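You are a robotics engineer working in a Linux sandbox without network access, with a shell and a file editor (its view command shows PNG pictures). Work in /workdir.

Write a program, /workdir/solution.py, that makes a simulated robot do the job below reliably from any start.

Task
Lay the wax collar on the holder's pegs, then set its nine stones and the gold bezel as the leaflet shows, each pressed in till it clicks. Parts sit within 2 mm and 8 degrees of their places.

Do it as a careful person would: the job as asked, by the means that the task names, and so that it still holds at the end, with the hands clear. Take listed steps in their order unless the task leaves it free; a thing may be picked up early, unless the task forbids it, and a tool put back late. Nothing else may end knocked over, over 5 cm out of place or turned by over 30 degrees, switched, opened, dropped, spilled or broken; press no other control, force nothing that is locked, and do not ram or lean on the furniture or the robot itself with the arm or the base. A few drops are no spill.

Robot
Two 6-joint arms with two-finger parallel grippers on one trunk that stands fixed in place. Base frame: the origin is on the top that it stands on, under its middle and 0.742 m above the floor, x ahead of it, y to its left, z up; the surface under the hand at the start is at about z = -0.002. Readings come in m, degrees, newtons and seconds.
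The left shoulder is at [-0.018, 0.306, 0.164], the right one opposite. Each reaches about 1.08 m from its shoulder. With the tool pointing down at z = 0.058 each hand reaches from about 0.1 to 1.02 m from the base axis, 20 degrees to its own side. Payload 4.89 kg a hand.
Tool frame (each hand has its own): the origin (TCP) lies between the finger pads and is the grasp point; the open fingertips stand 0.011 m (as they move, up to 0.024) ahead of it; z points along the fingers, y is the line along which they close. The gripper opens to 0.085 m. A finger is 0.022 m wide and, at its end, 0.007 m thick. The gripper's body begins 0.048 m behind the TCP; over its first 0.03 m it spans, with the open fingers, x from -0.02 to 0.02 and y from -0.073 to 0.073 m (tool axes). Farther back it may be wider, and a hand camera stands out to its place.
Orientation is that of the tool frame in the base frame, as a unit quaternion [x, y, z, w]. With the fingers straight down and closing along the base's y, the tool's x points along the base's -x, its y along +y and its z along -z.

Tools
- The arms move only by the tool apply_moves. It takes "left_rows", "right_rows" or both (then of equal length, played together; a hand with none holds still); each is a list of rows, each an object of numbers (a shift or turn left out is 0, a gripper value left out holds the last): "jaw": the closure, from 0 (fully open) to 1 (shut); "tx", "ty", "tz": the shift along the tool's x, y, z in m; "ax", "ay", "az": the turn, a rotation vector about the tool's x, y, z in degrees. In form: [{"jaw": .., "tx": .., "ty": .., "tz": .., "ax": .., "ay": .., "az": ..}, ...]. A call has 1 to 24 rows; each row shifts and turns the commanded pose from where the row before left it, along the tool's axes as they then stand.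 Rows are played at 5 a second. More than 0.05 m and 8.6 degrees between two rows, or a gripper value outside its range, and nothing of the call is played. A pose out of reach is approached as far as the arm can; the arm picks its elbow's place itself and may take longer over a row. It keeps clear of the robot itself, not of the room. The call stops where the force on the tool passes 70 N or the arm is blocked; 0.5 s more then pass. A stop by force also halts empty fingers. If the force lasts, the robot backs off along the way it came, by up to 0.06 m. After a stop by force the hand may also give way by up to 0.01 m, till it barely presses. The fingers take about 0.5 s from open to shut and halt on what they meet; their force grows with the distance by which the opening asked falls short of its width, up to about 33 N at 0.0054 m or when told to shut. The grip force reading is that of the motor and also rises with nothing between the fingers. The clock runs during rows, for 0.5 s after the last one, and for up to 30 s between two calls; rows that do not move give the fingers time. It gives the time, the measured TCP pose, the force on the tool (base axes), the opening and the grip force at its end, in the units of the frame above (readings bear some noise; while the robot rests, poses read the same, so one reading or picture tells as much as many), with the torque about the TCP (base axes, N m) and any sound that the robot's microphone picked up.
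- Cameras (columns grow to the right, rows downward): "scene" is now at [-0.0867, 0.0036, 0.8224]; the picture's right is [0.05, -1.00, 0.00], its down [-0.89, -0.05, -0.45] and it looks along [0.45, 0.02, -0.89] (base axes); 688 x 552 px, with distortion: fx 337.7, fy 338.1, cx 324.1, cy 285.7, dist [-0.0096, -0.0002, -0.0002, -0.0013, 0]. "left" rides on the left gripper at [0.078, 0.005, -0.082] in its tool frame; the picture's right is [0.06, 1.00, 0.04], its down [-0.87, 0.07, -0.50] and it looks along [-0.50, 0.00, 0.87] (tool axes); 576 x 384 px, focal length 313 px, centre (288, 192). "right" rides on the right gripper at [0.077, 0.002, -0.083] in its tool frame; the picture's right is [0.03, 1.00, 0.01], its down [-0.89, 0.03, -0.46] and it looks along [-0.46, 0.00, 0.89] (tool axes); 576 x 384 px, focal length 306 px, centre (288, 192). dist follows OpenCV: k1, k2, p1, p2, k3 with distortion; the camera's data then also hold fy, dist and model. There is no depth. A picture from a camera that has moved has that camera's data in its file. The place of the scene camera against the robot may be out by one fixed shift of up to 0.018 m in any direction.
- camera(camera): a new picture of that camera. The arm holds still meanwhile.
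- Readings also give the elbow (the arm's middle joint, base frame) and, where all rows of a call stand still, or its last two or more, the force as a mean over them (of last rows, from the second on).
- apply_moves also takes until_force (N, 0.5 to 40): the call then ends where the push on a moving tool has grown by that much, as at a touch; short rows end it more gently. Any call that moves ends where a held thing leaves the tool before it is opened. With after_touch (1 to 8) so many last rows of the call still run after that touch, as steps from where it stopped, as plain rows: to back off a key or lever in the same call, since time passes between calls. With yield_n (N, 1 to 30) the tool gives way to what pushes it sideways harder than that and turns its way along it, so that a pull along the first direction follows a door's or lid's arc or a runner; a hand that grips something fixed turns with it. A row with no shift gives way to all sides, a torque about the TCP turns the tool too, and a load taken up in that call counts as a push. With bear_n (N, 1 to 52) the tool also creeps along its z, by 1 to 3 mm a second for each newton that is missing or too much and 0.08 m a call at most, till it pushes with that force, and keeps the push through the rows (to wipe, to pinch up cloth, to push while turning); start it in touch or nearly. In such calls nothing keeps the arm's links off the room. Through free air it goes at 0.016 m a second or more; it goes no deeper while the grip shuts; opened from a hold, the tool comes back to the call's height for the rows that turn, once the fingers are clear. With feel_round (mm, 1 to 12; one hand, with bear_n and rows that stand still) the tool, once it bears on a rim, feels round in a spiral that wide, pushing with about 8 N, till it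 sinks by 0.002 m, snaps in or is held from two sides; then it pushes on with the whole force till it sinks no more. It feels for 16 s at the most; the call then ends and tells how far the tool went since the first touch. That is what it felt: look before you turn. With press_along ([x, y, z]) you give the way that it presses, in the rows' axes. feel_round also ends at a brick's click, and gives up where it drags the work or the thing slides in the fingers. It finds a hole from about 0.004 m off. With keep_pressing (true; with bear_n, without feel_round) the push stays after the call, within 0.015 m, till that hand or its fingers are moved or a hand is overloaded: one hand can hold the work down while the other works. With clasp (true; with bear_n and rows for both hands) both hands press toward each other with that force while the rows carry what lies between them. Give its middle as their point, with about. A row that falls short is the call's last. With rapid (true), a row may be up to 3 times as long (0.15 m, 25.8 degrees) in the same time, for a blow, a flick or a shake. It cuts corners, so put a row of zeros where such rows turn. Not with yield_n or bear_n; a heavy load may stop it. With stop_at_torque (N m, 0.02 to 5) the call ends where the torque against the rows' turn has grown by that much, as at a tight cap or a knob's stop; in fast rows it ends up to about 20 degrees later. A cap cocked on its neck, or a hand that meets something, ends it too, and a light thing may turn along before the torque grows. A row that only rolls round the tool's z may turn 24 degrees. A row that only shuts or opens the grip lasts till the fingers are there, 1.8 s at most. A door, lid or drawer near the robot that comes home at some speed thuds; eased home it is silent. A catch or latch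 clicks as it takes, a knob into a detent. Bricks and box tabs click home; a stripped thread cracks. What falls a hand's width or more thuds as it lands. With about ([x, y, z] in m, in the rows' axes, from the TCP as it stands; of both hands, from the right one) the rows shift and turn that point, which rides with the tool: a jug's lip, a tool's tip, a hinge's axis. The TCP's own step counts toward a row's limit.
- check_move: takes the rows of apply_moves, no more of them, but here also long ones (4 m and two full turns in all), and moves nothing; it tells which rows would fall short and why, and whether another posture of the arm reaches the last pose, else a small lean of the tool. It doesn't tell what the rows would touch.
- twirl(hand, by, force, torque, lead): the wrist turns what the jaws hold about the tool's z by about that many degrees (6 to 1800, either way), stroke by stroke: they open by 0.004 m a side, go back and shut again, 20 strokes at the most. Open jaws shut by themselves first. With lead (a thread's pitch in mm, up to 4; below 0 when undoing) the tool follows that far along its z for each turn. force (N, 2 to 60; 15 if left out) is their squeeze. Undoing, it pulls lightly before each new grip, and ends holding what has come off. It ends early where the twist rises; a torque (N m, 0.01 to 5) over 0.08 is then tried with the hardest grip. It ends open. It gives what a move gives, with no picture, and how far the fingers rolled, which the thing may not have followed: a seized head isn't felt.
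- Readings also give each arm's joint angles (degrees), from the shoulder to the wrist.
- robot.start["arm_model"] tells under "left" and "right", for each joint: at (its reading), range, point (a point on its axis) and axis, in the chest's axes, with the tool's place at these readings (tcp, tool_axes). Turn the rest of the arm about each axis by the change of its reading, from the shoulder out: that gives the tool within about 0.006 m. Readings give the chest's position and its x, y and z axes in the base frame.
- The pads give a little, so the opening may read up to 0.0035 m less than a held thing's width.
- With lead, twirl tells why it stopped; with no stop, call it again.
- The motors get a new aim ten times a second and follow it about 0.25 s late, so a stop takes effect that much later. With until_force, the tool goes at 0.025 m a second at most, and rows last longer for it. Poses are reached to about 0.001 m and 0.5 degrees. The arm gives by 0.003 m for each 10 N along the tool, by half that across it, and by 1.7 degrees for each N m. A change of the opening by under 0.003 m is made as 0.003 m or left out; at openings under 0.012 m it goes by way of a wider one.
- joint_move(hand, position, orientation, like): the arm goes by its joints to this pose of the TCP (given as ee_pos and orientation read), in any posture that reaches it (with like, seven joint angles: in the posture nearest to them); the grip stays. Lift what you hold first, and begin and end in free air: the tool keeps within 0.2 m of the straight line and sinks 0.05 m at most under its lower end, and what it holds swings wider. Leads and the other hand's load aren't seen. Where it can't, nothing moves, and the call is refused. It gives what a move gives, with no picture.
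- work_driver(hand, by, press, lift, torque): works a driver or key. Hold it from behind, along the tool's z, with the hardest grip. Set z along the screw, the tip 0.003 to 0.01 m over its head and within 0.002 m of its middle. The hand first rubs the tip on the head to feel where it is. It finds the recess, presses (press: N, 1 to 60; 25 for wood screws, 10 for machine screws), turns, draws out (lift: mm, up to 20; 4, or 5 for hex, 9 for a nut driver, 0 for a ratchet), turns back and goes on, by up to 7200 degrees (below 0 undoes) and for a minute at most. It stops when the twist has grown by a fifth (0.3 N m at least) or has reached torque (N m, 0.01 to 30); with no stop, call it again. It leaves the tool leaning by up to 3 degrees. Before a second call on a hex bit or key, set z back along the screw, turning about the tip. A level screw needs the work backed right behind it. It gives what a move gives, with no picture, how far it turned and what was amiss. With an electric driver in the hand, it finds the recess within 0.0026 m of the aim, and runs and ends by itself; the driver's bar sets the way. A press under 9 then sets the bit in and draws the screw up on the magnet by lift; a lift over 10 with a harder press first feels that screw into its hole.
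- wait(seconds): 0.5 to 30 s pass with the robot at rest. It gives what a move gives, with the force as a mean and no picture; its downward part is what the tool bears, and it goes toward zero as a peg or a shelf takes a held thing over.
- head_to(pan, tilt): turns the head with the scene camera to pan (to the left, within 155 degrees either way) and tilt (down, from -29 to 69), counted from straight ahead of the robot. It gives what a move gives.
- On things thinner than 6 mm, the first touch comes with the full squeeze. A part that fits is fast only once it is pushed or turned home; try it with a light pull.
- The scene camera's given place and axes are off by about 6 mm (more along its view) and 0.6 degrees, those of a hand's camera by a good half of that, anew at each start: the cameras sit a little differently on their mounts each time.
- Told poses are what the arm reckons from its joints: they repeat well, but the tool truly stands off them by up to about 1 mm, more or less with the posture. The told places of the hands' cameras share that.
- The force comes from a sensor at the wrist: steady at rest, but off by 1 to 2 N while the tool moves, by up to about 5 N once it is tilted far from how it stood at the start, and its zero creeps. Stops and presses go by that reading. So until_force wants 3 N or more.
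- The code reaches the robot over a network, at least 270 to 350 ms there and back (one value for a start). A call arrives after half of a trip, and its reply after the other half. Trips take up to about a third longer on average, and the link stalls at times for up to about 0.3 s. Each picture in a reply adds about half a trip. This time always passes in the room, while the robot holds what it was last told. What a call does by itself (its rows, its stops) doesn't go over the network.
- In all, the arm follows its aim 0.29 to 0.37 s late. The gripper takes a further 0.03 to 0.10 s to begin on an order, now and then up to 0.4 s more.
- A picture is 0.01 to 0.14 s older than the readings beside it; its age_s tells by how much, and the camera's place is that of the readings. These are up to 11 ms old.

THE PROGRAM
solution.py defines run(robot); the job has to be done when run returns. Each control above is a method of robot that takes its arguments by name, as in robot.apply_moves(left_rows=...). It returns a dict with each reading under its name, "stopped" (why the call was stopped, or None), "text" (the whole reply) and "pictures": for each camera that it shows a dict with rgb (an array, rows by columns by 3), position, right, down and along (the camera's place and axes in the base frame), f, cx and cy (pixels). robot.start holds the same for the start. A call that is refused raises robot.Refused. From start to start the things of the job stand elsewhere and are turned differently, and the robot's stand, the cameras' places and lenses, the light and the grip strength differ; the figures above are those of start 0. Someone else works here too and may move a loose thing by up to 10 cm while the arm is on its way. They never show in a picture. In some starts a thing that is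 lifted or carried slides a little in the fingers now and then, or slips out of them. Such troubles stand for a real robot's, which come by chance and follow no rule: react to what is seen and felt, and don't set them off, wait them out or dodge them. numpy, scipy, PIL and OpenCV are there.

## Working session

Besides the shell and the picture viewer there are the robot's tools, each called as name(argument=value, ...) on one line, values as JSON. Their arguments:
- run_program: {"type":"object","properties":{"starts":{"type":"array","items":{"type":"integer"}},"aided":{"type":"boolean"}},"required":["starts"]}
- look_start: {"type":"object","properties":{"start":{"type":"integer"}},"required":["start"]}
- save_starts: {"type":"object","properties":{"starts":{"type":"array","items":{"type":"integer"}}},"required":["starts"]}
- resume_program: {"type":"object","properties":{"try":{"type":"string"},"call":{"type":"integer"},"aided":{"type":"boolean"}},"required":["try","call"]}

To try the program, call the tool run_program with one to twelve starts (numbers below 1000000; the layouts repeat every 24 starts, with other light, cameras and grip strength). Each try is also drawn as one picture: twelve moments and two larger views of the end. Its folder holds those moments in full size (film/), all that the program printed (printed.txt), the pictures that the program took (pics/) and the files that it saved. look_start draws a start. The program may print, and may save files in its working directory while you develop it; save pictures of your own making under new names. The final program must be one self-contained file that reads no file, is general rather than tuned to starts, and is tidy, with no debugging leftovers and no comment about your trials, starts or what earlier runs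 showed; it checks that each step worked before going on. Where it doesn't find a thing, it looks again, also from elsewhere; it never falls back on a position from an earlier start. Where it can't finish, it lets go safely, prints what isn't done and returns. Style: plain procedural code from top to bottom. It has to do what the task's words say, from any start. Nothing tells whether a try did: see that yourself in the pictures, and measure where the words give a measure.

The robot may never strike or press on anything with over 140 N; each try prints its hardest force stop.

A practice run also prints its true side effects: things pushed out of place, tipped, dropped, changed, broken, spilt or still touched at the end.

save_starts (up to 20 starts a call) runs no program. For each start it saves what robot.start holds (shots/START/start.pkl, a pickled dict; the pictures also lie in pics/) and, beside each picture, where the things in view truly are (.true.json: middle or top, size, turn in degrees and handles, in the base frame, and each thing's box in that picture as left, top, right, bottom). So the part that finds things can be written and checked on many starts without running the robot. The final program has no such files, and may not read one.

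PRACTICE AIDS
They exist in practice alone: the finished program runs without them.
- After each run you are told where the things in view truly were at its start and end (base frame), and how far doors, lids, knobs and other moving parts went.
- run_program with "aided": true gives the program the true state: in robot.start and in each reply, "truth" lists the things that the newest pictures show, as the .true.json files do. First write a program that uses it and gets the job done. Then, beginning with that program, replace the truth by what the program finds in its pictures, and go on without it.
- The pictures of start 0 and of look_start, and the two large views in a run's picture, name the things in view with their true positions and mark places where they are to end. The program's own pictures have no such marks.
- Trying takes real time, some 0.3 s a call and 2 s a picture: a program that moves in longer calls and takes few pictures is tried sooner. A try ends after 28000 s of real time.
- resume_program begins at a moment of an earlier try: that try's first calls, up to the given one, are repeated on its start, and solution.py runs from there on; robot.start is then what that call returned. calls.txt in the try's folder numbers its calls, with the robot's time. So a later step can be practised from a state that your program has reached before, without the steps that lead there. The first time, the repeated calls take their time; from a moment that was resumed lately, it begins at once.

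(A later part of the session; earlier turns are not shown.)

run_program(starts=[12,13,14,15,16,17,18,19,20,21,22,23], aided=true)

```text
start 12: the program ran to its end; ended at 31 s after 21 calls; force stops 0; side effects: none; picture: runs/007_start12/film.png
truly, at the start (base frame, m): wax collar model middle [0.334, 0.238, 0.01], turned 85.0 degrees; large oval stone middle [0.332, -0.317, 0.005], turned -93.0 degrees; square stone middle [0.201, -0.061, -0.002], turned 119.0 degrees; small oval stone middle [0.381, -0.044, -0.002], turned -18.0 degrees; small oval stone middle [0.499, -0.229, -0.002], turned 52.0 degrees; round stone middle [0.313, -0.415, -0.002], turned 104.0 degrees; round stone middle [0.15, -0.336, -0.002], turned 14.0 degrees; small round stone middle [0.357, -0.335, 0.004], turned -164.0 degrees; small round stone middle [0.39, -0.1, -0.002], turned 170.0 degrees; beaded bezel middle [0.334, -0.159, -0.004], turned 152.0 degrees; leaflet middle [0.545, 0.039, 0.132], turned -84.0 degrees; shellac jar middle [0.64, -0.521, 0.043], turned -91.0 degrees; stone sorting board middle [0.291, -0.296, -0.004], turned -85.0 degrees; model rest middle [0.326, 0.236, 0.0], turned -91.0 degrees
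truly, at the end (base frame, m): wax collar model middle [0.334, 0.238, 0.01], turned 85.0 degrees; large oval stone middle [0.332, -0.317, 0.005], turned -93.0 degrees; small oval stone middle [0.381, -0.044, -0.002], turned -18.0 degrees; small oval stone middle [0.499, -0.229, -0.002], turned 52.0 degrees; round stone middle [0.313, -0.415, -0.002], turned 104.0 degrees; round stone middle [0.15, -0.336, -0.002], turned 14.0 degrees; small round stone middle [0.357, -0.335, 0.004], turned -164.0 degrees; small round stone middle [0.39, -0.1, -0.002], turned 170.0 degrees; beaded bezel middle [0.334, -0.159, -0.004], turned 152.0 degrees; stone paper carton middle [0.628, 0.505, 0.029], turned -87.0 degrees; shellac jar middle [0.64, -0.521, 0.043], turned -91.0 degrees; stone sorting board middle [0.291, -0.296, -0.004], turned -85.0 degrees; model rest middle [0.326, 0.236, 0.0], turned -91.0 degrees

start 13: the program ran to its end; ended at 28 s after 21 calls; force stops 0; side effects: none; picture: runs/007_start13/film.png
truly, at the start (base frame, m): wax collar model middle [0.214, 0.294, 0.01], turned -84.0 degrees; large oval stone middle [0.136, 0.017, -0.001], turned -108.0 degrees; square stone middle [0.352, -0.134, -0.002], turned 158.0 degrees; square stone middle [0.185, 0.023, -0.002], turned 116.0 degrees; small oval stone middle [0.114, -0.108, -0.002], turned 81.0 degrees; small oval stone middle [0.204, -0.045, -0.002], turned -146.0 degrees; round stone middle [0.229, -0.139, -0.002], turned -129.0 degrees; round stone middle [0.393, -0.127, -0.002], turned 11.0 degrees; small round stone middle [0.217, -0.107, -0.002], turned -148.0 degrees; small round stone middle [0.431, -0.238, -0.002], turned 139.0 degrees; beaded bezel middle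 [0.588, -0.233, -0.003], turned -123.0 degrees; shellac jar middle [0.652, -0.377, 0.041], turned -133.0 degrees; leaflet middle [0.559, 0.042, 0.118], turned -77.0 degrees; talc jar middle [0.663, -0.778, 0.041], turned -80.0 degrees
truly, at the end (base frame, m): wax collar model middle [0.214, 0.294, 0.01], turned -84.0 degrees; large oval stone middle [0.136, 0.017, -0.001], turned -108.0 degrees; square stone middle [0.352, -0.134, -0.002], turned 158.0 degrees; square stone middle [0.185, 0.023, -0.002], turned 116.0 degrees; small oval stone middle [0.114, -0.108, -0.002], turned 81.0 degrees; small oval stone middle [0.204, -0.045, -0.002], turned -146.0 degrees; round stone middle [0.229, -0.139, -0.002], turned -129.0 degrees; round stone middle [0.393, -0.127, -0.002], turned 11.0 degrees; small round stone middle [0.217, -0.107, -0.002], turned -148.0 degrees; small round stone middle [0.431, -0.238, -0.002], turned 139.0 degrees; beaded bezel middle [0.588, -0.233, -0.003], turned -123.0 degrees; stone paper carton middle [0.628, 0.544, 0.03], turned -78.0 degrees; shellac jar middle [0.652, -0.377, 0.041], turned -133.0 degrees; stone sorting board middle [0.321, -0.278, -0.004], turned -94.0 degrees; model rest middle [0.216, 0.297, -0.001], turned -96.0 degrees

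start 14: the program ran to its end; ended at 31 s after 21 calls; force stops 0; side effects: none; picture: runs/007_start14/film.png
truly, at the start (base frame, m): wax collar model middle [0.269, 0.409, 0.013], turned -109.0 degrees; large oval stone middle [0.443, -0.258, 0.002], turned -174.0 degrees; square stone middle [0.152, 0.173, 0.001], turned -51.0 degrees; square stone middle [0.218, -0.093, 0.007], turned 80.0 degrees; small oval stone middle [0.424, -0.143, 0.001], turned 123.0 degrees; small oval stone middle [0.38, -0.109, 0.001], turned -154.0 degrees; round stone middle [0.085, -0.059, 0.001], turned -102.0 degrees; round stone middle [0.155, 0.094, 0.001], turned 79.0 degrees; small round stone middle [0.254, -0.305, 0.001], turned 69.0 degrees; small round stone middle [0.288, -0.118, 0.007], turned -123.0 degrees; beaded bezel middle [0.543, -0.077, 0.0], turned 171.0 degrees; leaflet middle [0.519, 0.215, 0.134], turned -100.0 degrees; shellac jar middle [0.565, -0.344, 0.047], turned -113.0 degrees; model rest middle [0.265, 0.411, 0.003], turned -90.0 degrees; stone paper carton middle [0.599, 0.583, 0.033], turned -109.0 degrees; stone sorting board middle [0.275, -0.158, -0.001], turned -93.0 degrees
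truly, at the end (base frame, m): wax collar model middle [0.269, 0.409, 0.013], turned -109.0 degrees; large oval stone middle [0.443, -0.258, 0.002], turned -174.0 degrees; square stone middle [0.152, 0.173, 0.001], turned -51.0 degrees; square stone middle [0.218, -0.093, 0.007], turned 80.0 degrees; small oval stone middle [0.424, -0.143, 0.001], turned 123.0 degrees; small oval stone middle [0.38, -0.109, 0.001], turned -154.0 degrees; round stone middle [0.085, -0.059, 0.001], turned -102.0 degrees; round stone middle [0.155, 0.094, 0.001], turned 79.0 degrees; small round stone middle [0.254, -0.305, 0.001], turned 69.0 degrees; small round stone middle [0.288, -0.118, 0.007], turned -123.0 degrees; beaded bezel middle [0.543, -0.077, 0.0], turned 171.0 degrees; shellac jar middle [0.565, -0.344, 0.047], turned -113.0 degrees; model rest middle [0.265, 0.411, 0.003], turned -90.0 degrees; leaflet middle [0.519, 0.215, 0.134], turned -100.0 degrees; stone paper carton middle [0.599, 0.583, 0.033], turned -109.0 degrees; talc jar middle [0.551, -0.676, 0.047], turned -128.0 degrees

start 15: the program ran to its end; ended at 30 s after 21 calls; force stops 0; side effects: none; picture: runs/007_start15/film.png
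truly, at the start (base frame, m): square stone middle [0.359, -0.372, 0.011], turned 35.0 degrees; square stone middle [0.458, -0.241, 0.005], turned 126.0 degrees; small oval stone middle [0.335, -0.235, 0.006], turned -74.0 degrees; small oval stone middle [0.464, -0.3, 0.011], turned -100.0 degrees; round stone middle [0.339, -0.536, 0.005], turned 36.0 degrees; round stone middle [0.403, -0.366, 0.011], turned 113.0 degrees; small round stone middle [0.331, -0.376, 0.011], turned -180.0 degrees; small round stone middle [0.281, -0.258, 0.005], turned -106.0 degrees; beaded bezel middle [0.48, -0.505, 0.004], turned 87.0 degrees; leaflet middle [0.508, 0.056, 0.127], turned -81.0 degrees; shellac jar middle [0.682, -0.52, 0.053], turned -139.0 degrees; talc jar middle [0.694, -0.792, 0.053], turned -60.0 degrees; stone sorting board middle [0.401, -0.367, 0.003], turned -92.0 degrees; rubber pad middle [0.445, -0.916, 0.016], turned -92.0 degrees
truly, at the end (base frame, m): wax collar model middle [0.188, 0.187, 0.017], turned -119.0 degrees; square stone middle [0.359, -0.372, 0.011], turned 35.0 degrees; square stone middle [0.458, -0.241, 0.005], turned 126.0 degrees; small oval stone middle [0.335, -0.235, 0.006], turned -74.0 degrees; small oval stone middle [0.464, -0.3, 0.011], turned -100.0 degrees; round stone middle [0.339, -0.536, 0.005], turned 36.0 degrees; round stone middle [0.403, -0.366, 0.011], turned 113.0 degrees; small round stone middle [0.331, -0.376, 0.011], turned -180.0 degrees; small round stone middle [0.281, -0.258, 0.005], turned -106.0 degrees; beaded bezel middle [0.48, -0.505, 0.004], turned 87.0 degrees; stone sorting board middle [0.401, -0.367, 0.003], turned -92.0 degrees; stone paper carton middle [0.625, 0.44, 0.034], turned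 -94.0 degrees; shellac jar middle [0.682, -0.52, 0.053], turned -139.0 degrees; model rest middle [0.187, 0.188, 0.007], turned -119.0 degrees; leaflet middle [0.508, 0.056, 0.127], turned -81.0 degrees

start 16: the program ran to its end; ended at 30 s after 21 calls; force stops 0; side effects: none; picture: runs/007_start16/film.png
truly, at the start (base frame, m): wax collar model middle [0.219, 0.304, 0.014], turned -171.0 degrees; large oval stone middle [0.46, -0.411, 0.003], turned 90.0 degrees; square stone middle [0.435, -0.285, 0.003], turned 117.0 degrees; square stone middle [0.367, -0.14, 0.003], turned -90.0 degrees; small oval stone middle [0.186, -0.024, 0.003], turned 0.0 degrees; round stone middle [0.394, -0.016, 0.003], turned 59.0 degrees; beaded bezel middle [0.272, -0.315, 0.007], turned -92.0 degrees; leaflet middle [0.56, -0.015, 0.137], turned -88.0 degrees; shellac jar middle [0.632, -0.458, 0.049], turned -154.0 degrees; stone sorting board middle [0.33, -0.266, 0.001], turned -90.0 degrees; talc jar middle [0.645, -0.761, 0.049], turned -146.0 degrees
truly, at the end (base frame, m): wax collar model middle [0.219, 0.304, 0.014], turned -171.0 degrees; large oval stone middle [0.46, -0.411, 0.003], turned 90.0 degrees; square stone middle [0.435, -0.285, 0.003], turned 117.0 degrees; square stone middle [0.367, -0.14, 0.003], turned -90.0 degrees; small oval stone middle [0.186, -0.024, 0.003], turned 0.0 degrees; small oval stone middle [0.112, -0.27, 0.003], turned -22.0 degrees; round stone middle [0.394, -0.016, 0.003], turned 59.0 degrees; round stone middle [0.388, 0.088, 0.003], turned -18.0 degrees; beaded bezel middle [0.272, -0.315, 0.007], turned -92.0 degrees; stone paper carton middle [0.541, 0.544, 0.031], turned -64.0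 degrees; shellac jar middle [0.632, -0.458, 0.049], turned -154.0 degrees; stone sorting board middle [0.33, -0.266, 0.001], turned -90.0 degrees; model rest middle [0.206, 0.302, 0.004], turned -134.0 degrees; talc jar middle [0.645, -0.761, 0.049], turned -146.0 degrees

start 17: the program ran to its end; ended at 28 s after 21 calls; force stops 0; side effects: none; picture: runs/007_start17/film.png
truly, at the start (base frame, m): wax collar model middle [0.242, 0.344, 0.013], turned 117.0 degrees; large oval stone middle [0.224, -0.009, 0.002], turned -20.0 degrees; square stone middle [0.141, -0.143, 0.001], turned -94.0 degrees; square stone middle [0.207, 0.06, 0.001], turned -119.0 degrees; small oval stone middle [0.339, -0.302, 0.001], turned 119.0 degrees; small oval stone middle [0.26, -0.132, 0.001], turned 177.0 degrees; round stone middle [0.429, 0.069, 0.001], turned -141.0 degrees; small round stone middle [0.231, -0.263, 0.001], turned -49.0 degrees; small round stone middle [0.378, -0.405, 0.001], turned 63.0 degrees; beaded bezel middle [0.446, -0.071, 0.0], turned 24.0 degrees; leaflet middle [0.582, 0.123, 0.138], turned -81.0 degrees; stone sorting board middle [0.44, -0.267, -0.001], turned -87.0 degrees; shellac jar middle [0.686, -0.296, 0.047], turned -137.0 degrees; talc jar middle [0.753, -0.709, 0.047], turned -132.0 degrees
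truly, at the end (base frame, m): wax collar model middle [0.242, 0.344, 0.013], turned 117.0 degrees; large oval stone middle [0.224, -0.009, 0.002], turned -20.0 degrees; square stone middle [0.141, -0.143, 0.001], turned -94.0 degrees; square stone middle [0.207, 0.06, 0.001], turned -119.0 degrees; small oval stone middle [0.339, -0.302, 0.001], turned 119.0 degrees; small oval stone middle [0.26, -0.132, 0.001], turned 177.0 degrees; round stone middle [0.429, 0.069, 0.001], turned -141.0 degrees; small round stone middle [0.231, -0.263, 0.001], turned -49.0 degrees; small round stone middle [0.378, -0.405, 0.001], turned 63.0 degrees; beaded bezel middle [0.446, -0.071, 0.0], turned 24.0 degrees; stone paper carton middle [0.545, 0.573, 0.03], turned -63.0 degrees; stone sorting board middle [0.44, -0.267, -0.001], turned -87.0 degrees; model rest middle [0.244, 0.338, 0.003], turned -69.0 degrees; shellac jar middle [0.686, -0.296, 0.047], turned -137.0 degrees; leaflet middle [0.582, 0.123, 0.138], turned -81.0 degrees

start 18: the program ran to its end; ended at 29 s after 21 calls; force stops 0; side effects: none; picture: runs/007_start18/film.png
truly, at the start (base frame, m): wax collar model middle [0.321, 0.337, 0.015], turned -93.0 degrees; large oval stone middle [0.46, -0.252, 0.004], turned 45.0 degrees; square stone middle [0.366, -0.02, 0.004], turned -86.0 degrees; square stone middle [0.378, -0.331, 0.004], turned -127.0 degrees; small oval stone middle [0.097, -0.242, 0.004], turned -164.0 degrees; small oval stone middle [0.115, 0.107, 0.004], turned 9.0 degrees; round stone middle [0.158, -0.014, 0.004], turned 62.0 degrees; beaded bezel middle [0.444, -0.196, 0.002], turned -83.0 degrees; shellac jar middle [0.613, -0.364, 0.048], turned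 -46.0 degrees; leaflet middle [0.523, 0.099, 0.13], turned -101.0 degrees; talc jar middle [0.568, -0.671, 0.048], turned -70.0 degrees; stone sorting board middle [0.281, -0.208, 0.001], turned -101.0 degrees
truly, at the end (base frame, m): wax collar model middle [0.321, 0.337, 0.015], turned -93.0 degrees; large oval stone middle [0.46, -0.252, 0.004], turned 45.0 degrees; square stone middle [0.366, -0.02, 0.004], turned -86.0 degrees; square stone middle [0.378, -0.331, 0.004], turned -127.0 degrees; small oval stone middle [0.097, -0.242, 0.004], turned -164.0 degrees; small oval stone middle [0.115, 0.107, 0.004], turned 9.0 degrees; round stone middle [0.158, -0.014, 0.004], turned 62.0 degrees; beaded bezel middle [0.444, -0.196, 0.002], turned -83.0 degrees; model rest middle [0.32, 0.337, 0.005], turned -93.0 degrees; shellac jar middle [0.613, -0.364, 0.048], turned -46.0 degrees; stone paper carton middle [0.627, 0.527, 0.033], turned -102.0 degrees; talc jar middle [0.568, -0.671, 0.048], turned -70.0 degrees; stone sorting board middle [0.281, -0.208, 0.001], turned -101.0 degrees; leaflet middle [0.523, 0.099, 0.13], turned -101.0 degrees

start 19: the program ran to its end; ended at 31 s after 21 calls; force stops 0; side effects: none; picture: runs/007_start19/film.png
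truly, at the start (base frame, m): wax collar model middle [0.233, 0.314, 0.01], turned -88.0 degrees; large oval stone middle [0.437, -0.337, -0.001], turned -168.0 degrees; square stone middle [0.285, -0.259, 0.005], turned 178.0 degrees; square stone middle [0.504, -0.204, -0.001], turned 62.0 degrees; small oval stone middle [0.181, -0.1, -0.001], turned -108.0 degrees; small oval stone middle [0.361, -0.3, 0.005], turned -99.0 degrees; round stone middle [0.42, -0.416, -0.001], turned -141.0 degrees; round stone middle [0.323, -0.422, -0.001], turned 43.0 degrees; small round stone middle [0.513, -0.273, -0.001], turned 17.0 degrees; small round stone middle [0.429, -0.239, -0.001], turned -4.0 degrees; beaded bezel middle [0.381, -0.125, -0.003], turned 69.0 degrees; leaflet middle [0.517, 0.087, 0.127], turned -83.0 degrees; shellac jar middle [0.635, -0.362, 0.045], turned -149.0 degrees; stone sorting board middle [0.318, -0.242, -0.004], turned -94.0 degrees; talc jar middle [0.654, -0.732, 0.045], turned -141.0 degrees
truly, at the end (base frame, m): wax collar model middle [0.233, 0.314, 0.01], turned -88.0 degrees; large oval stone middle [0.437, -0.337, -0.001], turned -168.0 degrees; square stone middle [0.285, -0.259, 0.005], turned 178.0 degrees; square stone middle [0.504, -0.204, -0.001], turned 62.0 degrees; small oval stone middle [0.181, -0.1, -0.001], turned -108.0 degrees; small oval stone middle [0.361, -0.3, 0.005], turned -99.0 degrees; round stone middle [0.42, -0.416, -0.001], turned -141.0 degrees; round stone middle [0.323, -0.422, -0.001], turned 43.0 degrees; small round stone middle [0.513, -0.273, -0.001], turned 17.0 degrees; small round stone middle [0.429, -0.239, -0.001], turned -4.0 degrees; beaded bezel middle [0.381, -0.125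, -0.003], turned 69.0 degrees; stone paper carton middle [0.576, 0.528, 0.027], turned -95.0 degrees; shellac jar middle [0.635, -0.362, 0.045], turned -149.0 degrees; model rest middle [0.233, 0.315, 0.0], turned -85.0 degrees; stone sorting board middle [0.318, -0.242, -0.004], turned -94.0 degrees; leaflet middle [0.517, 0.087, 0.127], turned -83.0 degrees

start 20: the program ran to its end; ended at 29 s after 21 calls; force stops 0; side effects: none; picture: runs/007_start20/film.png
truly, at the start (base frame, m): large oval stone middle [0.41, -0.068, -0.004], turned -88.0 degrees; square stone middle [0.196, -0.059, -0.004], turned 24.0 degrees; square stone middle [0.332, -0.33, 0.002], turned 37.0 degrees; small oval stone middle [0.425, 0.122, -0.004], turned 64.0 degrees; small oval stone middle [0.192, -0.367, -0.004], turned -153.0 degrees; round stone middle [0.369, -0.305, 0.002], turned -55.0 degrees; round stone middle [0.336, -0.132, -0.004], turned 175.0 degrees; beaded bezel middle [0.432, 0.041, -0.006], turned 134.0 degrees; leaflet middle [0.581, 0.058, 0.116], turned -92.0 degrees; shellac jar middle [0.667, -0.424, 0.037], turned -142.0 degrees; stone sorting board middle [0.303, -0.283, -0.007], turned -84.0 degrees; stone paper carton middle [0.551, 0.568, 0.026], turned -69.0 degrees
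truly, at the end (base frame, m): wax collar model middle [0.229, 0.268, 0.002], turned 106.0 degrees; large oval stone middle [0.41, -0.068, -0.004], turned -88.0 degrees; square stone middle [0.332, -0.33, 0.002], turned 37.0 degrees; small oval stone middle [0.425, 0.122, -0.004], turned 64.0 degrees; small oval stone middle [0.192, -0.367, -0.004], turned -153.0 degrees; round stone middle [0.369, -0.305, 0.002], turned -55.0 degrees; round stone middle [0.336, -0.132, -0.004], turned 175.0 degrees; beaded bezel middle [0.432, 0.041, -0.006], turned 134.0 degrees; stone paper carton middle [0.551, 0.568, 0.026], turned -69.0 degrees; shellac jar middle [0.667, -0.424, 0.037], turned -142.0 degrees; stone sorting board middle [0.303, -0.283, -0.007], turned -84.0 degrees; model rest middle [0.189, 0.232, -0.003], turned -47.0 degrees

start 21: the program ran to its end; ended at 28 s after 21 calls; force stops 0; side effects: none; picture: runs/007_start21/film.png
truly, at the start (base frame, m): wax collar model middle [0.36, 0.377, 0.014], turned -142.0 degrees; large oval stone middle [0.411, 0.132, 0.003], turned 87.0 degrees; square stone middle [0.235, 0.004, 0.003], turned -48.0 degrees; square stone middle [0.301, -0.164, 0.009], turned 173.0 degrees; small oval stone middle [0.177, -0.076, 0.003], turned -140.0 degrees; small oval stone middle [0.452, -0.392, 0.003], turned -167.0 degrees; round stone middle [0.433, -0.163, 0.003], turned 48.0 degrees; round stone middle [0.491, -0.353, 0.003], turned 142.0 degrees; small round stone middle [0.21, 0.085, 0.003], turned 19.0 degrees; small round stone middle [0.066, -0.128, 0.003], turned 40.0 degrees; beaded bezel middle [0.263, -0.327, 0.007], turned -166.0 degrees; leaflet middle [0.58, 0.143, 0.137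], turned -98.0 degrees; shellac jar middle [0.662, -0.441, 0.046], turned -149.0 degrees; stone sorting board middle [0.304, -0.238, 0.0], turned -84.0 degrees; model rest middle [0.36, 0.375, 0.004], turned -129.0 degrees
truly, at the end (base frame, m): wax collar model middle [0.36, 0.377, 0.014], turned -142.0 degrees; large oval stone middle [0.411, 0.132, 0.003], turned 87.0 degrees; square stone middle [0.235, 0.004, 0.003], turned -48.0 degrees; square stone middle [0.301, -0.164, 0.009], turned 173.0 degrees; small oval stone middle [0.177, -0.076, 0.003], turned -140.0 degrees; small oval stone middle [0.452, -0.392, 0.003], turned -167.0 degrees; round stone middle [0.433, -0.163, 0.003], turned 48.0 degrees; round stone middle [0.491, -0.353, 0.003], turned 142.0 degrees; small round stone middle [0.21, 0.085, 0.003], turned 19.0 degrees; small round stone middle [0.066, -0.128, 0.003], turned 40.0 degrees; beaded bezel middle [0.263, -0.327, 0.007], turned -166.0 degrees; model rest middle [0.36, 0.375, 0.004], turned -129.0 degrees; stone paper carton middle [0.618, 0.54, 0.03], turned -152.0 degrees; shellac jar middle [0.662, -0.441, 0.046], turned -149.0 degrees; stone sorting board middle [0.304, -0.238, 0.0], turned -84.0 degrees; talc jar middle [0.618, -0.692, 0.046], turned -104.0 degrees

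start 22: the program ran to its end; ended at 29 s after 21 calls; force stops 0; side effects: none; picture: runs/007_start22/film.png
truly, at the start (base frame, m): wax collar model middle [0.282, 0.279, 0.012], turned -86.0 degrees; large oval stone middle [0.22, -0.322, 0.0], turned 42.0 degrees; square stone middle [0.405, -0.293, 0.005], turned -27.0 degrees; square stone middle [0.251, -0.176, 0.0], turned -99.0 degrees; small oval stone middle [0.32, 0.124, 0.0], turned -158.0 degrees; small oval stone middle [0.397, -0.447, 0.0], turned -12.0 degrees; round stone middle [0.254, -0.245, 0.0], turned -68.0 degrees; round stone middle [0.439, -0.161, 0.0], turned 139.0 degrees; small round stone middle [0.43, -0.003, 0.0], turned -128.0 degrees; small round stone middle [0.448, -0.35, 0.005], turned 179.0 degrees; beaded bezel middle [0.244, -0.381, -0.002], turned 22.0 degrees; leaflet middle [0.558, 0.103, 0.138], turned -84.0 degrees; shellac jar middle [0.751, -0.421, 0.046], turned -135.0 degrees; stone sorting board middle [0.407, -0.316, -0.003], turned -87.0 degrees
truly, at the end (base frame, m): wax collar model middle [0.282, 0.279, 0.012], turned -86.0 degrees; large oval stone middle [0.22, -0.322, 0.0], turned 42.0 degrees; square stone middle [0.405, -0.293, 0.005], turned -27.0 degrees; square stone middle [0.251, -0.176, 0.0], turned -99.0 degrees; small oval stone middle [0.32, 0.124, 0.0], turned -158.0 degrees; small oval stone middle [0.397, -0.447, 0.0], turned -12.0 degrees; round stone middle [0.254, -0.245, 0.0], turned -68.0 degrees; round stone middle [0.439, -0.161, 0.0], turned 139.0 degrees; small round stone middle [0.43, -0.003, 0.0], turned -128.0 degrees; small round stone middle [0.448, -0.35, 0.005], turned 179.0 degrees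; beaded bezel middle [0.244, -0.381, -0.002], turned 22.0 degrees; stone paper carton middle [0.549, 0.463, 0.032], turned -100.0 degrees; stone sorting board middle [0.407, -0.316, -0.003], turned -87.0 degrees; model rest middle [0.282, 0.277, 0.001], turned -97.0 degrees; shellac jar middle [0.751, -0.421, 0.046], turned -135.0 degrees; leaflet middle [0.558, 0.103, 0.138], turned -84.0 degrees

start 23: the program ran to its end; ended at 30 s after 21 calls; force stops 0; side effects: none; picture: runs/007_start23/film.png
truly, at the start (base frame, m): wax collar model middle [0.299, 0.372, 0.016], turned -85.0 degrees; large oval stone middle [0.218, 0.173, 0.005], turned -139.0 degrees; square stone middle [0.338, -0.099, 0.01], turned -31.0 degrees; square stone middle [0.23, 0.099, 0.005], turned 10.0 degrees; small oval stone middle [0.474, 0.102, 0.005], turned 79.0 degrees; small oval stone middle [0.394, -0.099, 0.01], turned 84.0 degrees; round stone middle [0.122, -0.142, 0.005], turned 160.0 degrees; round stone middle [0.19, -0.268, 0.005], turned 90.0 degrees; small round stone middle [0.372, -0.166, 0.01], turned -38.0 degrees; small round stone middle [0.323, -0.332, 0.005], turned -143.0 degrees; beaded bezel middle [0.449, -0.219, 0.003], turned 103.0 degrees; leaflet middle [0.598, 0.14, 0.127], turned -96.0 degrees; shellac jar middle [0.616, -0.327, 0.05], turned -123.0 degrees; model rest middle [0.295, 0.375, 0.006], turned -90.0 degrees; stone paper carton middle [0.677, 0.57, 0.036], turned -126.0 degrees
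truly, at the end (base frame, m): wax collar model middle [0.299, 0.372, 0.016], turned -85.0 degrees; large oval stone middle [0.218, 0.173, 0.005], turned -139.0 degrees; square stone middle [0.338, -0.099, 0.01], turned -31.0 degrees; square stone middle [0.23, 0.099, 0.005], turned 10.0 degrees; small oval stone middle [0.474, 0.102, 0.005], turned 79.0 degrees; small oval stone middle [0.394, -0.099, 0.01], turned 84.0 degrees; round stone middle [0.122, -0.142, 0.005], turned 160.0 degrees; round stone middle [0.19, -0.268, 0.005], turned 90.0 degrees; small round stone middle [0.372, -0.166, 0.01], turned -38.0 degrees; small round stone middle [0.323, -0.332, 0.005], turned -143.0 degrees; beaded bezel middle [0.449, -0.219, 0.003], turned 103.0 degrees; model rest middle [0.295, 0.375, 0.006], turned -90.0 degrees; shellac jar middle [0.616, -0.327, 0.05], turned -123.0 degrees; talc jar middle [0.544, -0.716, 0.05], turned -119.0 degrees; stone paper carton middle [0.677, 0.57, 0.036], turned -126.0 degrees; rubber pad middle [0.32, -0.731, 0.016], turned -52.0 degrees
```

```bash
cd /workdir && ls && cat dev/base.py && cat dev/geo.py && cat dev/mont.py && ls runs runs/006_start0
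```

```text
dev
pics
runs
shots
solution.py
start0
view
import numpy as np, cv2, pickle, time, json
from scipy.spatial.transform import Rotation as Rot

S = {}
LOG = []

def down(yaw=0.0, pitch=0.0):
    return Rot.from_euler('z', yaw, degrees=True).as_matrix() @ np.diag([-1., 1, -1]) @ Rot.from_euler('y', pitch, degrees=True).as_matrix()

def pose(h):
    r = S['r']
    return np.array(r[h + '_ee_pos']), Rot.from_quat(r[h + '_orientation']).as_matrix()

def brief(h, tag=''):
    r = S['r']
    print(tag, 't', r['clock'], r[h + '_ee_pos'], r[h + '_orientation'], 'F', r[h + '_ft_force'], 'T', r[h + '_wrist_torque'], 'open', r[h + '_opening'], r[h + '_gripper_force'], 'q', r[h + '_joint angles'], r['stopped'], r.get('sound'), list(r['pictures']))

def rows_to(h, p, R, jaw=None, step=0.045, turn=8.0):
    p0, R0 = pose(h)
    rv = Rot.from_matrix(R0.T @ R).as_rotvec()
    n = int(max(1, np.ceil(np.linalg.norm(p - p0) / step), np.ceil(np.degrees(np.linalg.norm(rv)) / turn)))
    rows = []
    for i in range(n):
        Ri = R0 @ Rot.from_rotvec(rv * i / n).as_matrix()
        t = Ri.T @ (p - p0) / n
        a = np.degrees(rv) / n
        row = dict(tx=float(t[0]), ty=float(t[1]), tz=float(t[2]), ax=float(a[0]), ay=float(a[1]), az=float(a[2]))
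        if jaw is not None: row['jaw'] = jaw
        rows.append(row)
    return rows

def go(h, p, R, jaw=None, step=0.045, turn=8.0, **kw):
    rows = rows_to(h, np.array(p, float), R, jaw, step, turn)
    for i in range(0, len(rows), 24):
        S['r'] = S['robot'].apply_moves(**{h + '_rows': rows[i:i + 24]}, **kw)
        if S['r']['stopped']: break
    brief(h, 'go %s' % np.round(p, 4))
    return S['r']

def mv(h, rows, **kw):
    S['r'] = S['robot'].apply_moves(**{h + '_rows': rows}, **kw)
    brief(h, 'mv')
    return S['r']

def shot(c, tag=''):
    r = S['robot'].camera(camera=c)
    LOG.append((tag, c, r, {k: v for k, v in S['r'].items() if k != 'pictures'}))
    return r

def finish():
    pickle.dump(LOG, open('log.pkl', 'wb'))

def mount(h):
    st = S['robot'].start if 'st' not in S else S['st']
    p = st['pictures'][h]
    R = Rot.from_quat(st[h + '_orientation']).as_matrix()
    return R.T @ (np.array(p['position']) - st[h + '_ee_pos']), R.T @ np.array([p['right'], p['down'], p['along']]).T

def look_at(h, P, yaw, pitch, d, tag='', v=-0.15, roll=0, jaw=None):
    c, Rc = mount(h)
    R = down(yaw, pitch) @ Rot.from_euler('x', roll, degrees=True).as_matrix()
    p = np.array(P) - R @ (c + d * Rc @ np.array([0, v, 1]))
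    go(h, p, R, jaw=jaw)
    return shot(h, tag)
import numpy as np, cv2, pickle
from scipy.spatial.transform import Rotation as Rot
from mont import mont
def load(run):
    L=pickle.load(open(f'/workdir/runs/{run}/log.pkl','rb'))
    V=[]
    for tag,c,r,st in L:
        if tag=='start': continue
        p=r['pictures'][c]
        R=np.array([p['right'],p['down'],p['along']]).T
        u,_,vt=np.linalg.svd(R);R=u@vt
        v=dict(tag=tag,h=c,rgb=p['rgb'],R=R,c=np.array(p['position']),f=p['f'],cx=p['cx'],cy=p['cy'])
        if c!='scene':
            v.update(tp=np.array(st[c+'_ee_pos']),tR=Rot.from_quat(st[c+'_orientation']).as_matrix(),op=st[c+'_opening'],q=st[c+'_joint angles'])
        V.append(v)
    return V
def proj(v,P):
    q=(np.asarray(P)-v['c'])@v['R']
    return q[...,:2]/q[...,2:]*v['f']+[v['cx'],v['cy']]
def rect(v,z,x0,y0,w,h,res,yaw=0):
    a,b=np.meshgrid((np.arange(int(w/res))-w/res/2)*res,(np.arange(int(h/res))-h/res/2)*res)
    c,s=np.cos(np.radians(yaw)),np.sin(np.radians(yaw))
    b=-b
    P=np.dstack([x0+c*a-s*b,y0+s*a+c*b,np.full_like(a,z)])
    uv=proj(v,P).astype(np.float32)-0.5
    return cv2.remap(v['rgb'],uv[...,0],uv[...,1],cv2.INTER_CUBIC)[...,::-1].copy()
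def grid(im,res,step=0.01):
    h,w=im.shape[:2]
    for k in range(-30,31):
        for j in range(-30,31):
            x=int(w/2+k*step/res);y=int(h/2+j*step/res)
            cv2.circle(im,(x,y),3 if k%5==0 and j%5==0 else 1,(0,0,255) if k==0 or j==0 else (255,255,255),-1)
    return im
import cv2, numpy as np, sys
def mont(files,out,cols=3,scale=1.0,crop=None,labels=None):
    ims=[]
    for i,f in enumerate(files):
        im=cv2.imread(f) if isinstance(f,str) else f.copy()
        if crop: im=im[crop[1]:crop[3],crop[0]:crop[2]]
        im=cv2.resize(im,None,fx=scale,fy=scale,interpolation=cv2.INTER_CUBIC if scale>1 else cv2.INTER_AREA)
        if labels: cv2.putText(im,str(labels[i]),(5,20),0,0.6,(0,255,255),2)
        ims.append(im)
    H=max(i.shape[0] for i in ims);W=max(i.shape[1] for i in ims)
    ims=[cv2.copyMakeBorder(i,0,H-i.shape[0],0,W-i.shape[1],0) for i in ims]
    while len(ims)%cols: ims.append(np.zeros_like(ims[0]))
    cv2.imwrite(out,np.vstack([np.hstack(ims[i:i+cols]) for i in range(0,len(ims),cols)]))
runs:
003_start3
004_start0
005_start0
005_start24
005_start48
006_start0
006_start1
006_start10
006_start11
006_start2
006_start3
006_start4
006_start5
006_start6
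006_start7
006_start8
006_start9
007_start12
007_start13
007_start14
007_start15
007_start16
007_start17
007_start18
007_start19
007_start20
007_start21
007_start22
007_start23

runs/006_start0:
calls.txt
film
film.png
log.pkl
pics
printed.txt
solution.py
```

```bash
cd /workdir && cat dev/ba3.py && sed -n 1,200p dev/ba.py
```

```text
from ba import *
np.set_printoptions(suppress=True,linewidth=200)
out=pickle.load(open('ba.pkl','rb'))
def hpoints(sh,cam):
    xy,nr,zt,zb,g=holder(sh[:8]);rr=sh[8]
    away=((cam[:2]-xy)*nr).sum(1);up=cam[2]-zt
    facing=away>0
    P=np.c_[xy,np.where(facing&(g==1),zb,zt)]
    L=np.hypot(away,up)
    b=g==1
    P[b,:2]+=(nr*(rr*(up/L-1))[:,None])[b];P[b,2]+=(rr*(np.where(facing,1,-1)-away/L))[b]
    use=b|(away/up<0)|(away/up>.2)
    return P,nr,g,use,facing
def meas(v,P,nr,feats,grp,pose,reach,thr):
    u=proj(v,world(P,pose));t=proj(v,world(P+.1*np.c_[-nr[:,1],nr[:,0],0*grp],pose))-u
    t/=np.linalg.norm(t,axis=1)[:,None];n=np.c_[-t[:,1],t[:,0]]
    ok=(u[:,0]>5)&(u[:,0]<571)&(u[:,1]>5)&(u[:,1]<379)
    ui=np.clip(u.astype(int),0,[575,383]);ok&=v['mask'][ui[:,1],ui[:,0]]==0
    d=np.zeros(len(u));g=d.copy()
    for k,f in enumerate(feats):
        m=grp==k
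        if m.any(): d[m],g[m]=search(f,u[m],n[m],reach)
    return ok&(g>thr),u+d[:,None]*n,n
if __name__=='__main__':
 o2={}
 for run in out:
    x=np.r_[out[run][:18],out[run][19:25],1.5]
    V=[v for v in load(run) if v['tag']=='holder']
    for v in V:
        v['mask']=finger_mask(v);im=v['rgb'].astype(np.float32)
        v['feats']=[im,im[...,0]*.5-im[...,2]*.7]
    mo=lambda x,v:fixview(v,x[12:18] if v['h']=='left' else x[18:24])
    x=np.r_[x,np.zeros(4)]
    po=lambda x,v:x[8:12]+(x[25:29] if v['h']=='left' else 0)
    def pts(x,v):
        w=mo(x,v);return (w,)+hpoints(np.r_[x[:8],x[24]],local(w['c'],po(x,v)))
    for it in range(3):
        M=[]
        for v in V:
            w,P,nr,g,use,fa=pts(x,v);ok,e,n=meas(w,P,nr,v['feats'],g,po(x,v),2,1.);M.append((ok&use,e,n,g*2+fa))
        def res(x):
            r=[]
            for v,(ok,e,n,_) in zip(V,M):
                w,P=pts(x,v)[:2];r.append(((proj(w,world(P,po(x,v)))-e)*n).sum(1)[ok])
            return np.concatenate(r)
        x=least_squares(res,x,loss='soft_l1',f_scale=.3,max_nfev=15).x
    r=res(x);cl=np.concatenate([m[3][m[0]] for m in M])
    print(run,x[:12].round(2),x[24:].round(2),'\n  ',x[12:18].round(2),x[18:24].round(2),[(np.median(abs(r[cl==k])).round(3).item(),np.median(r[cl==k]).round(2).item()) for k in range(4)])
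    o2[run]=x;D=[]
    for v,(ok,e,n,_) in zip(V,M):
        w,P=pts(x,v)[:2]
        f=lambda p:((proj(w,world(P,po(x,v)+p))-e)*n).sum(1)[ok]
        p=least_squares(f,np.zeros(4),loss='soft_l1',f_scale=.3).x
        D.append(np.r_[p,np.median(abs(f(p)))])
    print('  per view',np.std(D,0).round(2),np.mean(D,0)[-1].round(2))
 pickle.dump(o2,open('ba3.pkl','wb'))
from geo import *
from scipy.optimize import least_squares
from scipy.ndimage import gaussian_filter1d
def rz(a):
    c,s=np.cos(a),np.sin(a);return np.array([[c,-s,0],[s,c,0],[0,0,1]])
def fixview(v,m):
    w=dict(v);w['c']=v['c']+v['R']@m[:3]*1e-3;w['R']=v['R']@Rot.from_rotvec(np.radians(m[3:6])).as_matrix()
    if len(m)>6: w['f']=v['f']*(1+m[6]/100)
    return w
def sample(img,uv):
    uv=(uv-0.5).astype(np.float32)
    return cv2.remap(img,uv[...,0],uv[...,1],cv2.INTER_LINEAR,borderMode=cv2.BORDER_REPLICATE)
def search(feat,u,n,reach,sig=1.5):
    s=np.arange(-reach-2,reach+2.01,0.5)
    t=np.c_[-n[:,1],n[:,0]]
    prof=sum(sample(feat,u[:,None]+k*t[:,None]+s[None,:,None]*n[:,None]) for k in (-1.5,-.5,.5,1.5))/4
    g=-gaussian_filter1d(prof,sig,axis=1,order=1,mode='nearest')*2
    if g.ndim==3: g=np.linalg.norm(g,axis=2)
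    i=np.argmax(g[:,4:-4],1)+4;k=np.arange(len(u))
    a,b,c=g[k,i-1],g[k,i],g[k,i+1]
    ok=(b>=a)&(b>=c)
    d=s[i]+0.25*(a-c)/np.minimum(a-2*b+c,-1e-9)
    return np.where(ok,d,0),np.where(ok,b,0)
def finger_mask(v,grow=0.004):
    m=np.zeros(v['rgb'].shape[:2],np.uint8)
    o=v['op']/2;tip=0.024-0.013*(v['op']/0.085)**2.5
    for sg in(1,-1):
        for y0,y1,z0,z1,x in((o,o+0.009,-0.03,tip,0.011),(o,o+0.016,-0.05,tip-0.015,0.011),(o,o+0.03,-0.06,tip-0.036,0.014),(o,0.073,-0.07,tip-0.05,0.02)):
            P=np.array([[a,sg*b,c] for a in(-x-grow,x+grow) for b in(y0-grow,y1+grow) for c in(z0,z1+grow)])
            cv2.fillConvexPoly(m,cv2.convexHull(proj(v,P@v['tR'].T+v['tp']).astype(np.int32)),1)
    return m
def sil(xy,nrm,ztop,zbot,cam):
    facing=((cam[:2]-xy)*nrm).sum(1)>0
    return np.c_[xy,np.where(facing,zbot,ztop)]
def line(a,b,n):
    a,b=np.array(a,float),np.array(b,float);t=(np.arange(n)+.5)/n*.9+.05
    d=(b-a)/np.linalg.norm(b-a)
    return a+t[:,None]*(b-a),np.tile([d[1],-d[0]],(n,1))
def holder(sh):
    ri,ro,an,hb,w,y0,y1,th=sh
    an=np.radians(an);ph=np.linspace(-an*.98,an*.98,50);e=np.c_[np.sin(ph),-np.cos(ph)]
    E=lambda a:np.array([np.sin(a),-np.cos(a)])
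    parts=[(ro*e,e),(ri*e,-e),line(ro*E(an),ri*E(an),4),line(ri*E(-an),ro*E(-an),4)]
    bed=[np.vstack([p[k] for p in parts]) for k in(0,1)]
    parts=[line((-w,y0),(w,y0),30),line((w,y0),(w,y1),20),line((w,y1),(-w,y1),30),line((-w,y1),(-w,y0),20)]
    bd=[np.vstack([p[k] for p in parts]) for k in(0,1)]
    n0,n1=len(bed[0]),len(bd[0])
    return np.vstack([bed[0],bd[0]]),np.vstack([bed[1],bd[1]]),np.r_[np.zeros(n0),np.full(n1,-hb)],np.r_[np.full(n0,-hb),np.full(n1,-hb-th)],np.r_[np.zeros(n0),np.ones(n1)]
def world(P,pose): return (P@rz(np.radians(pose[3])).T+pose[:3])*1e-3
def local(c,pose): return (c*1e3-pose[:3])@rz(np.radians(pose[3]))
def measure(v,model,pose,reach,feats,thr):
    xy,nr,zt,zb,grp=model
    facing=((local(v['c'],pose)[:2]-xy)*nr).sum(1)>0
    P=np.c_[xy,np.where(facing,zb,zt)]
    u=proj(v,world(P,pose));t=proj(v,world(P+.1*np.c_[-nr[:,1],nr[:,0],0*zt],pose))-u
    t/=np.linalg.norm(t,axis=1)[:,None];n=np.c_[-t[:,1],t[:,0]]
    ok=(u[:,0]>5)&(u[:,0]<571)&(u[:,1]>5)&(u[:,1]<379)
    ui=np.clip(u.astype(int),0,[575,383]);ok&=v['mask'][ui[:,1],ui[:,0]]==0
    d=np.zeros(len(u));g=d.copy()
    for k,f in enumerate(feats):
        m=grp==k
        if m.any(): d[m],g[m]=search(f,u[m],n[m],reach)
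    ok&=g>thr
    return ok,facing,u+d[:,None]*n,n
if __name__=='__main__':
  out={}
  for run in('005_start0','005_start24','005_start48'):
    V=[v for v in load(run) if v['tag']=='holder']
    for v in V:
        v['mask']=finger_mask(v);im=v['rgb'].astype(np.float32)
        v['feats']=[im[...,0]*.75-im[...,1]+.25*im[...,2],im[...,0]*.5+0*im[...,1]-im[...,2]*.7]
    x=np.r_[74,93,85,12,110,-110,20,17, 357,15,35,-90,np.zeros(14)]
    for it,reach in enumerate((14,10,6,4,3,2,2)):
        mo=lambda x,v:fixview(v,x[12:19] if v['h']=='left' else x[19:26])
        M=[measure(mo(x,v),holder(x[:8]),x[8:12],reach,v['feats'],1.) for v in V]
        def res(x,split=False):
            xy,nr,zt,zb,_=holder(x[:8]);r=[]
            for v,(ok,fa,e,n) in zip(V,M):
                u=proj(mo(x,v),world(np.c_[xy,np.where(fa,zb,zt)],x[8:12]))
                r.append(((u-e)*n).sum(1)[ok])
            if split: return r
            return np.concatenate(r+[x[12:]/np.tile([3,3,3,.4,.4,.4,1 if it>5 else .0001],2)*.3])
        x=least_squares(res,x,loss='soft_l1',f_scale=.3).x
        if it>=5:
            print(run,x[:12].round(2),'\n  ',x[12:19].round(2),x[19:].round(2),np.median(abs(res(x))).round(3))
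        if it==5: out[run]=x.copy()
    x=out[run];xy,nr,zt,zb,_=holder(x[:8])
    for v,(ok,fa,e,n) in zip(V,M):
        f=lambda p:((proj(mo(x,v),world(np.c_[xy,np.where(fa,zb,zt)],x[8:12]+p))-e)*n).sum(1)[ok]
        p=least_squares(f,np.zeros(4),loss='soft_l1',f_scale=.3).x
        if run.endswith('48'): print(v['h'],ok.sum(),p.round(2),np.median(abs(f(p))).round(3))
  pickle.dump(out,open('ba.pkl','wb'))
```

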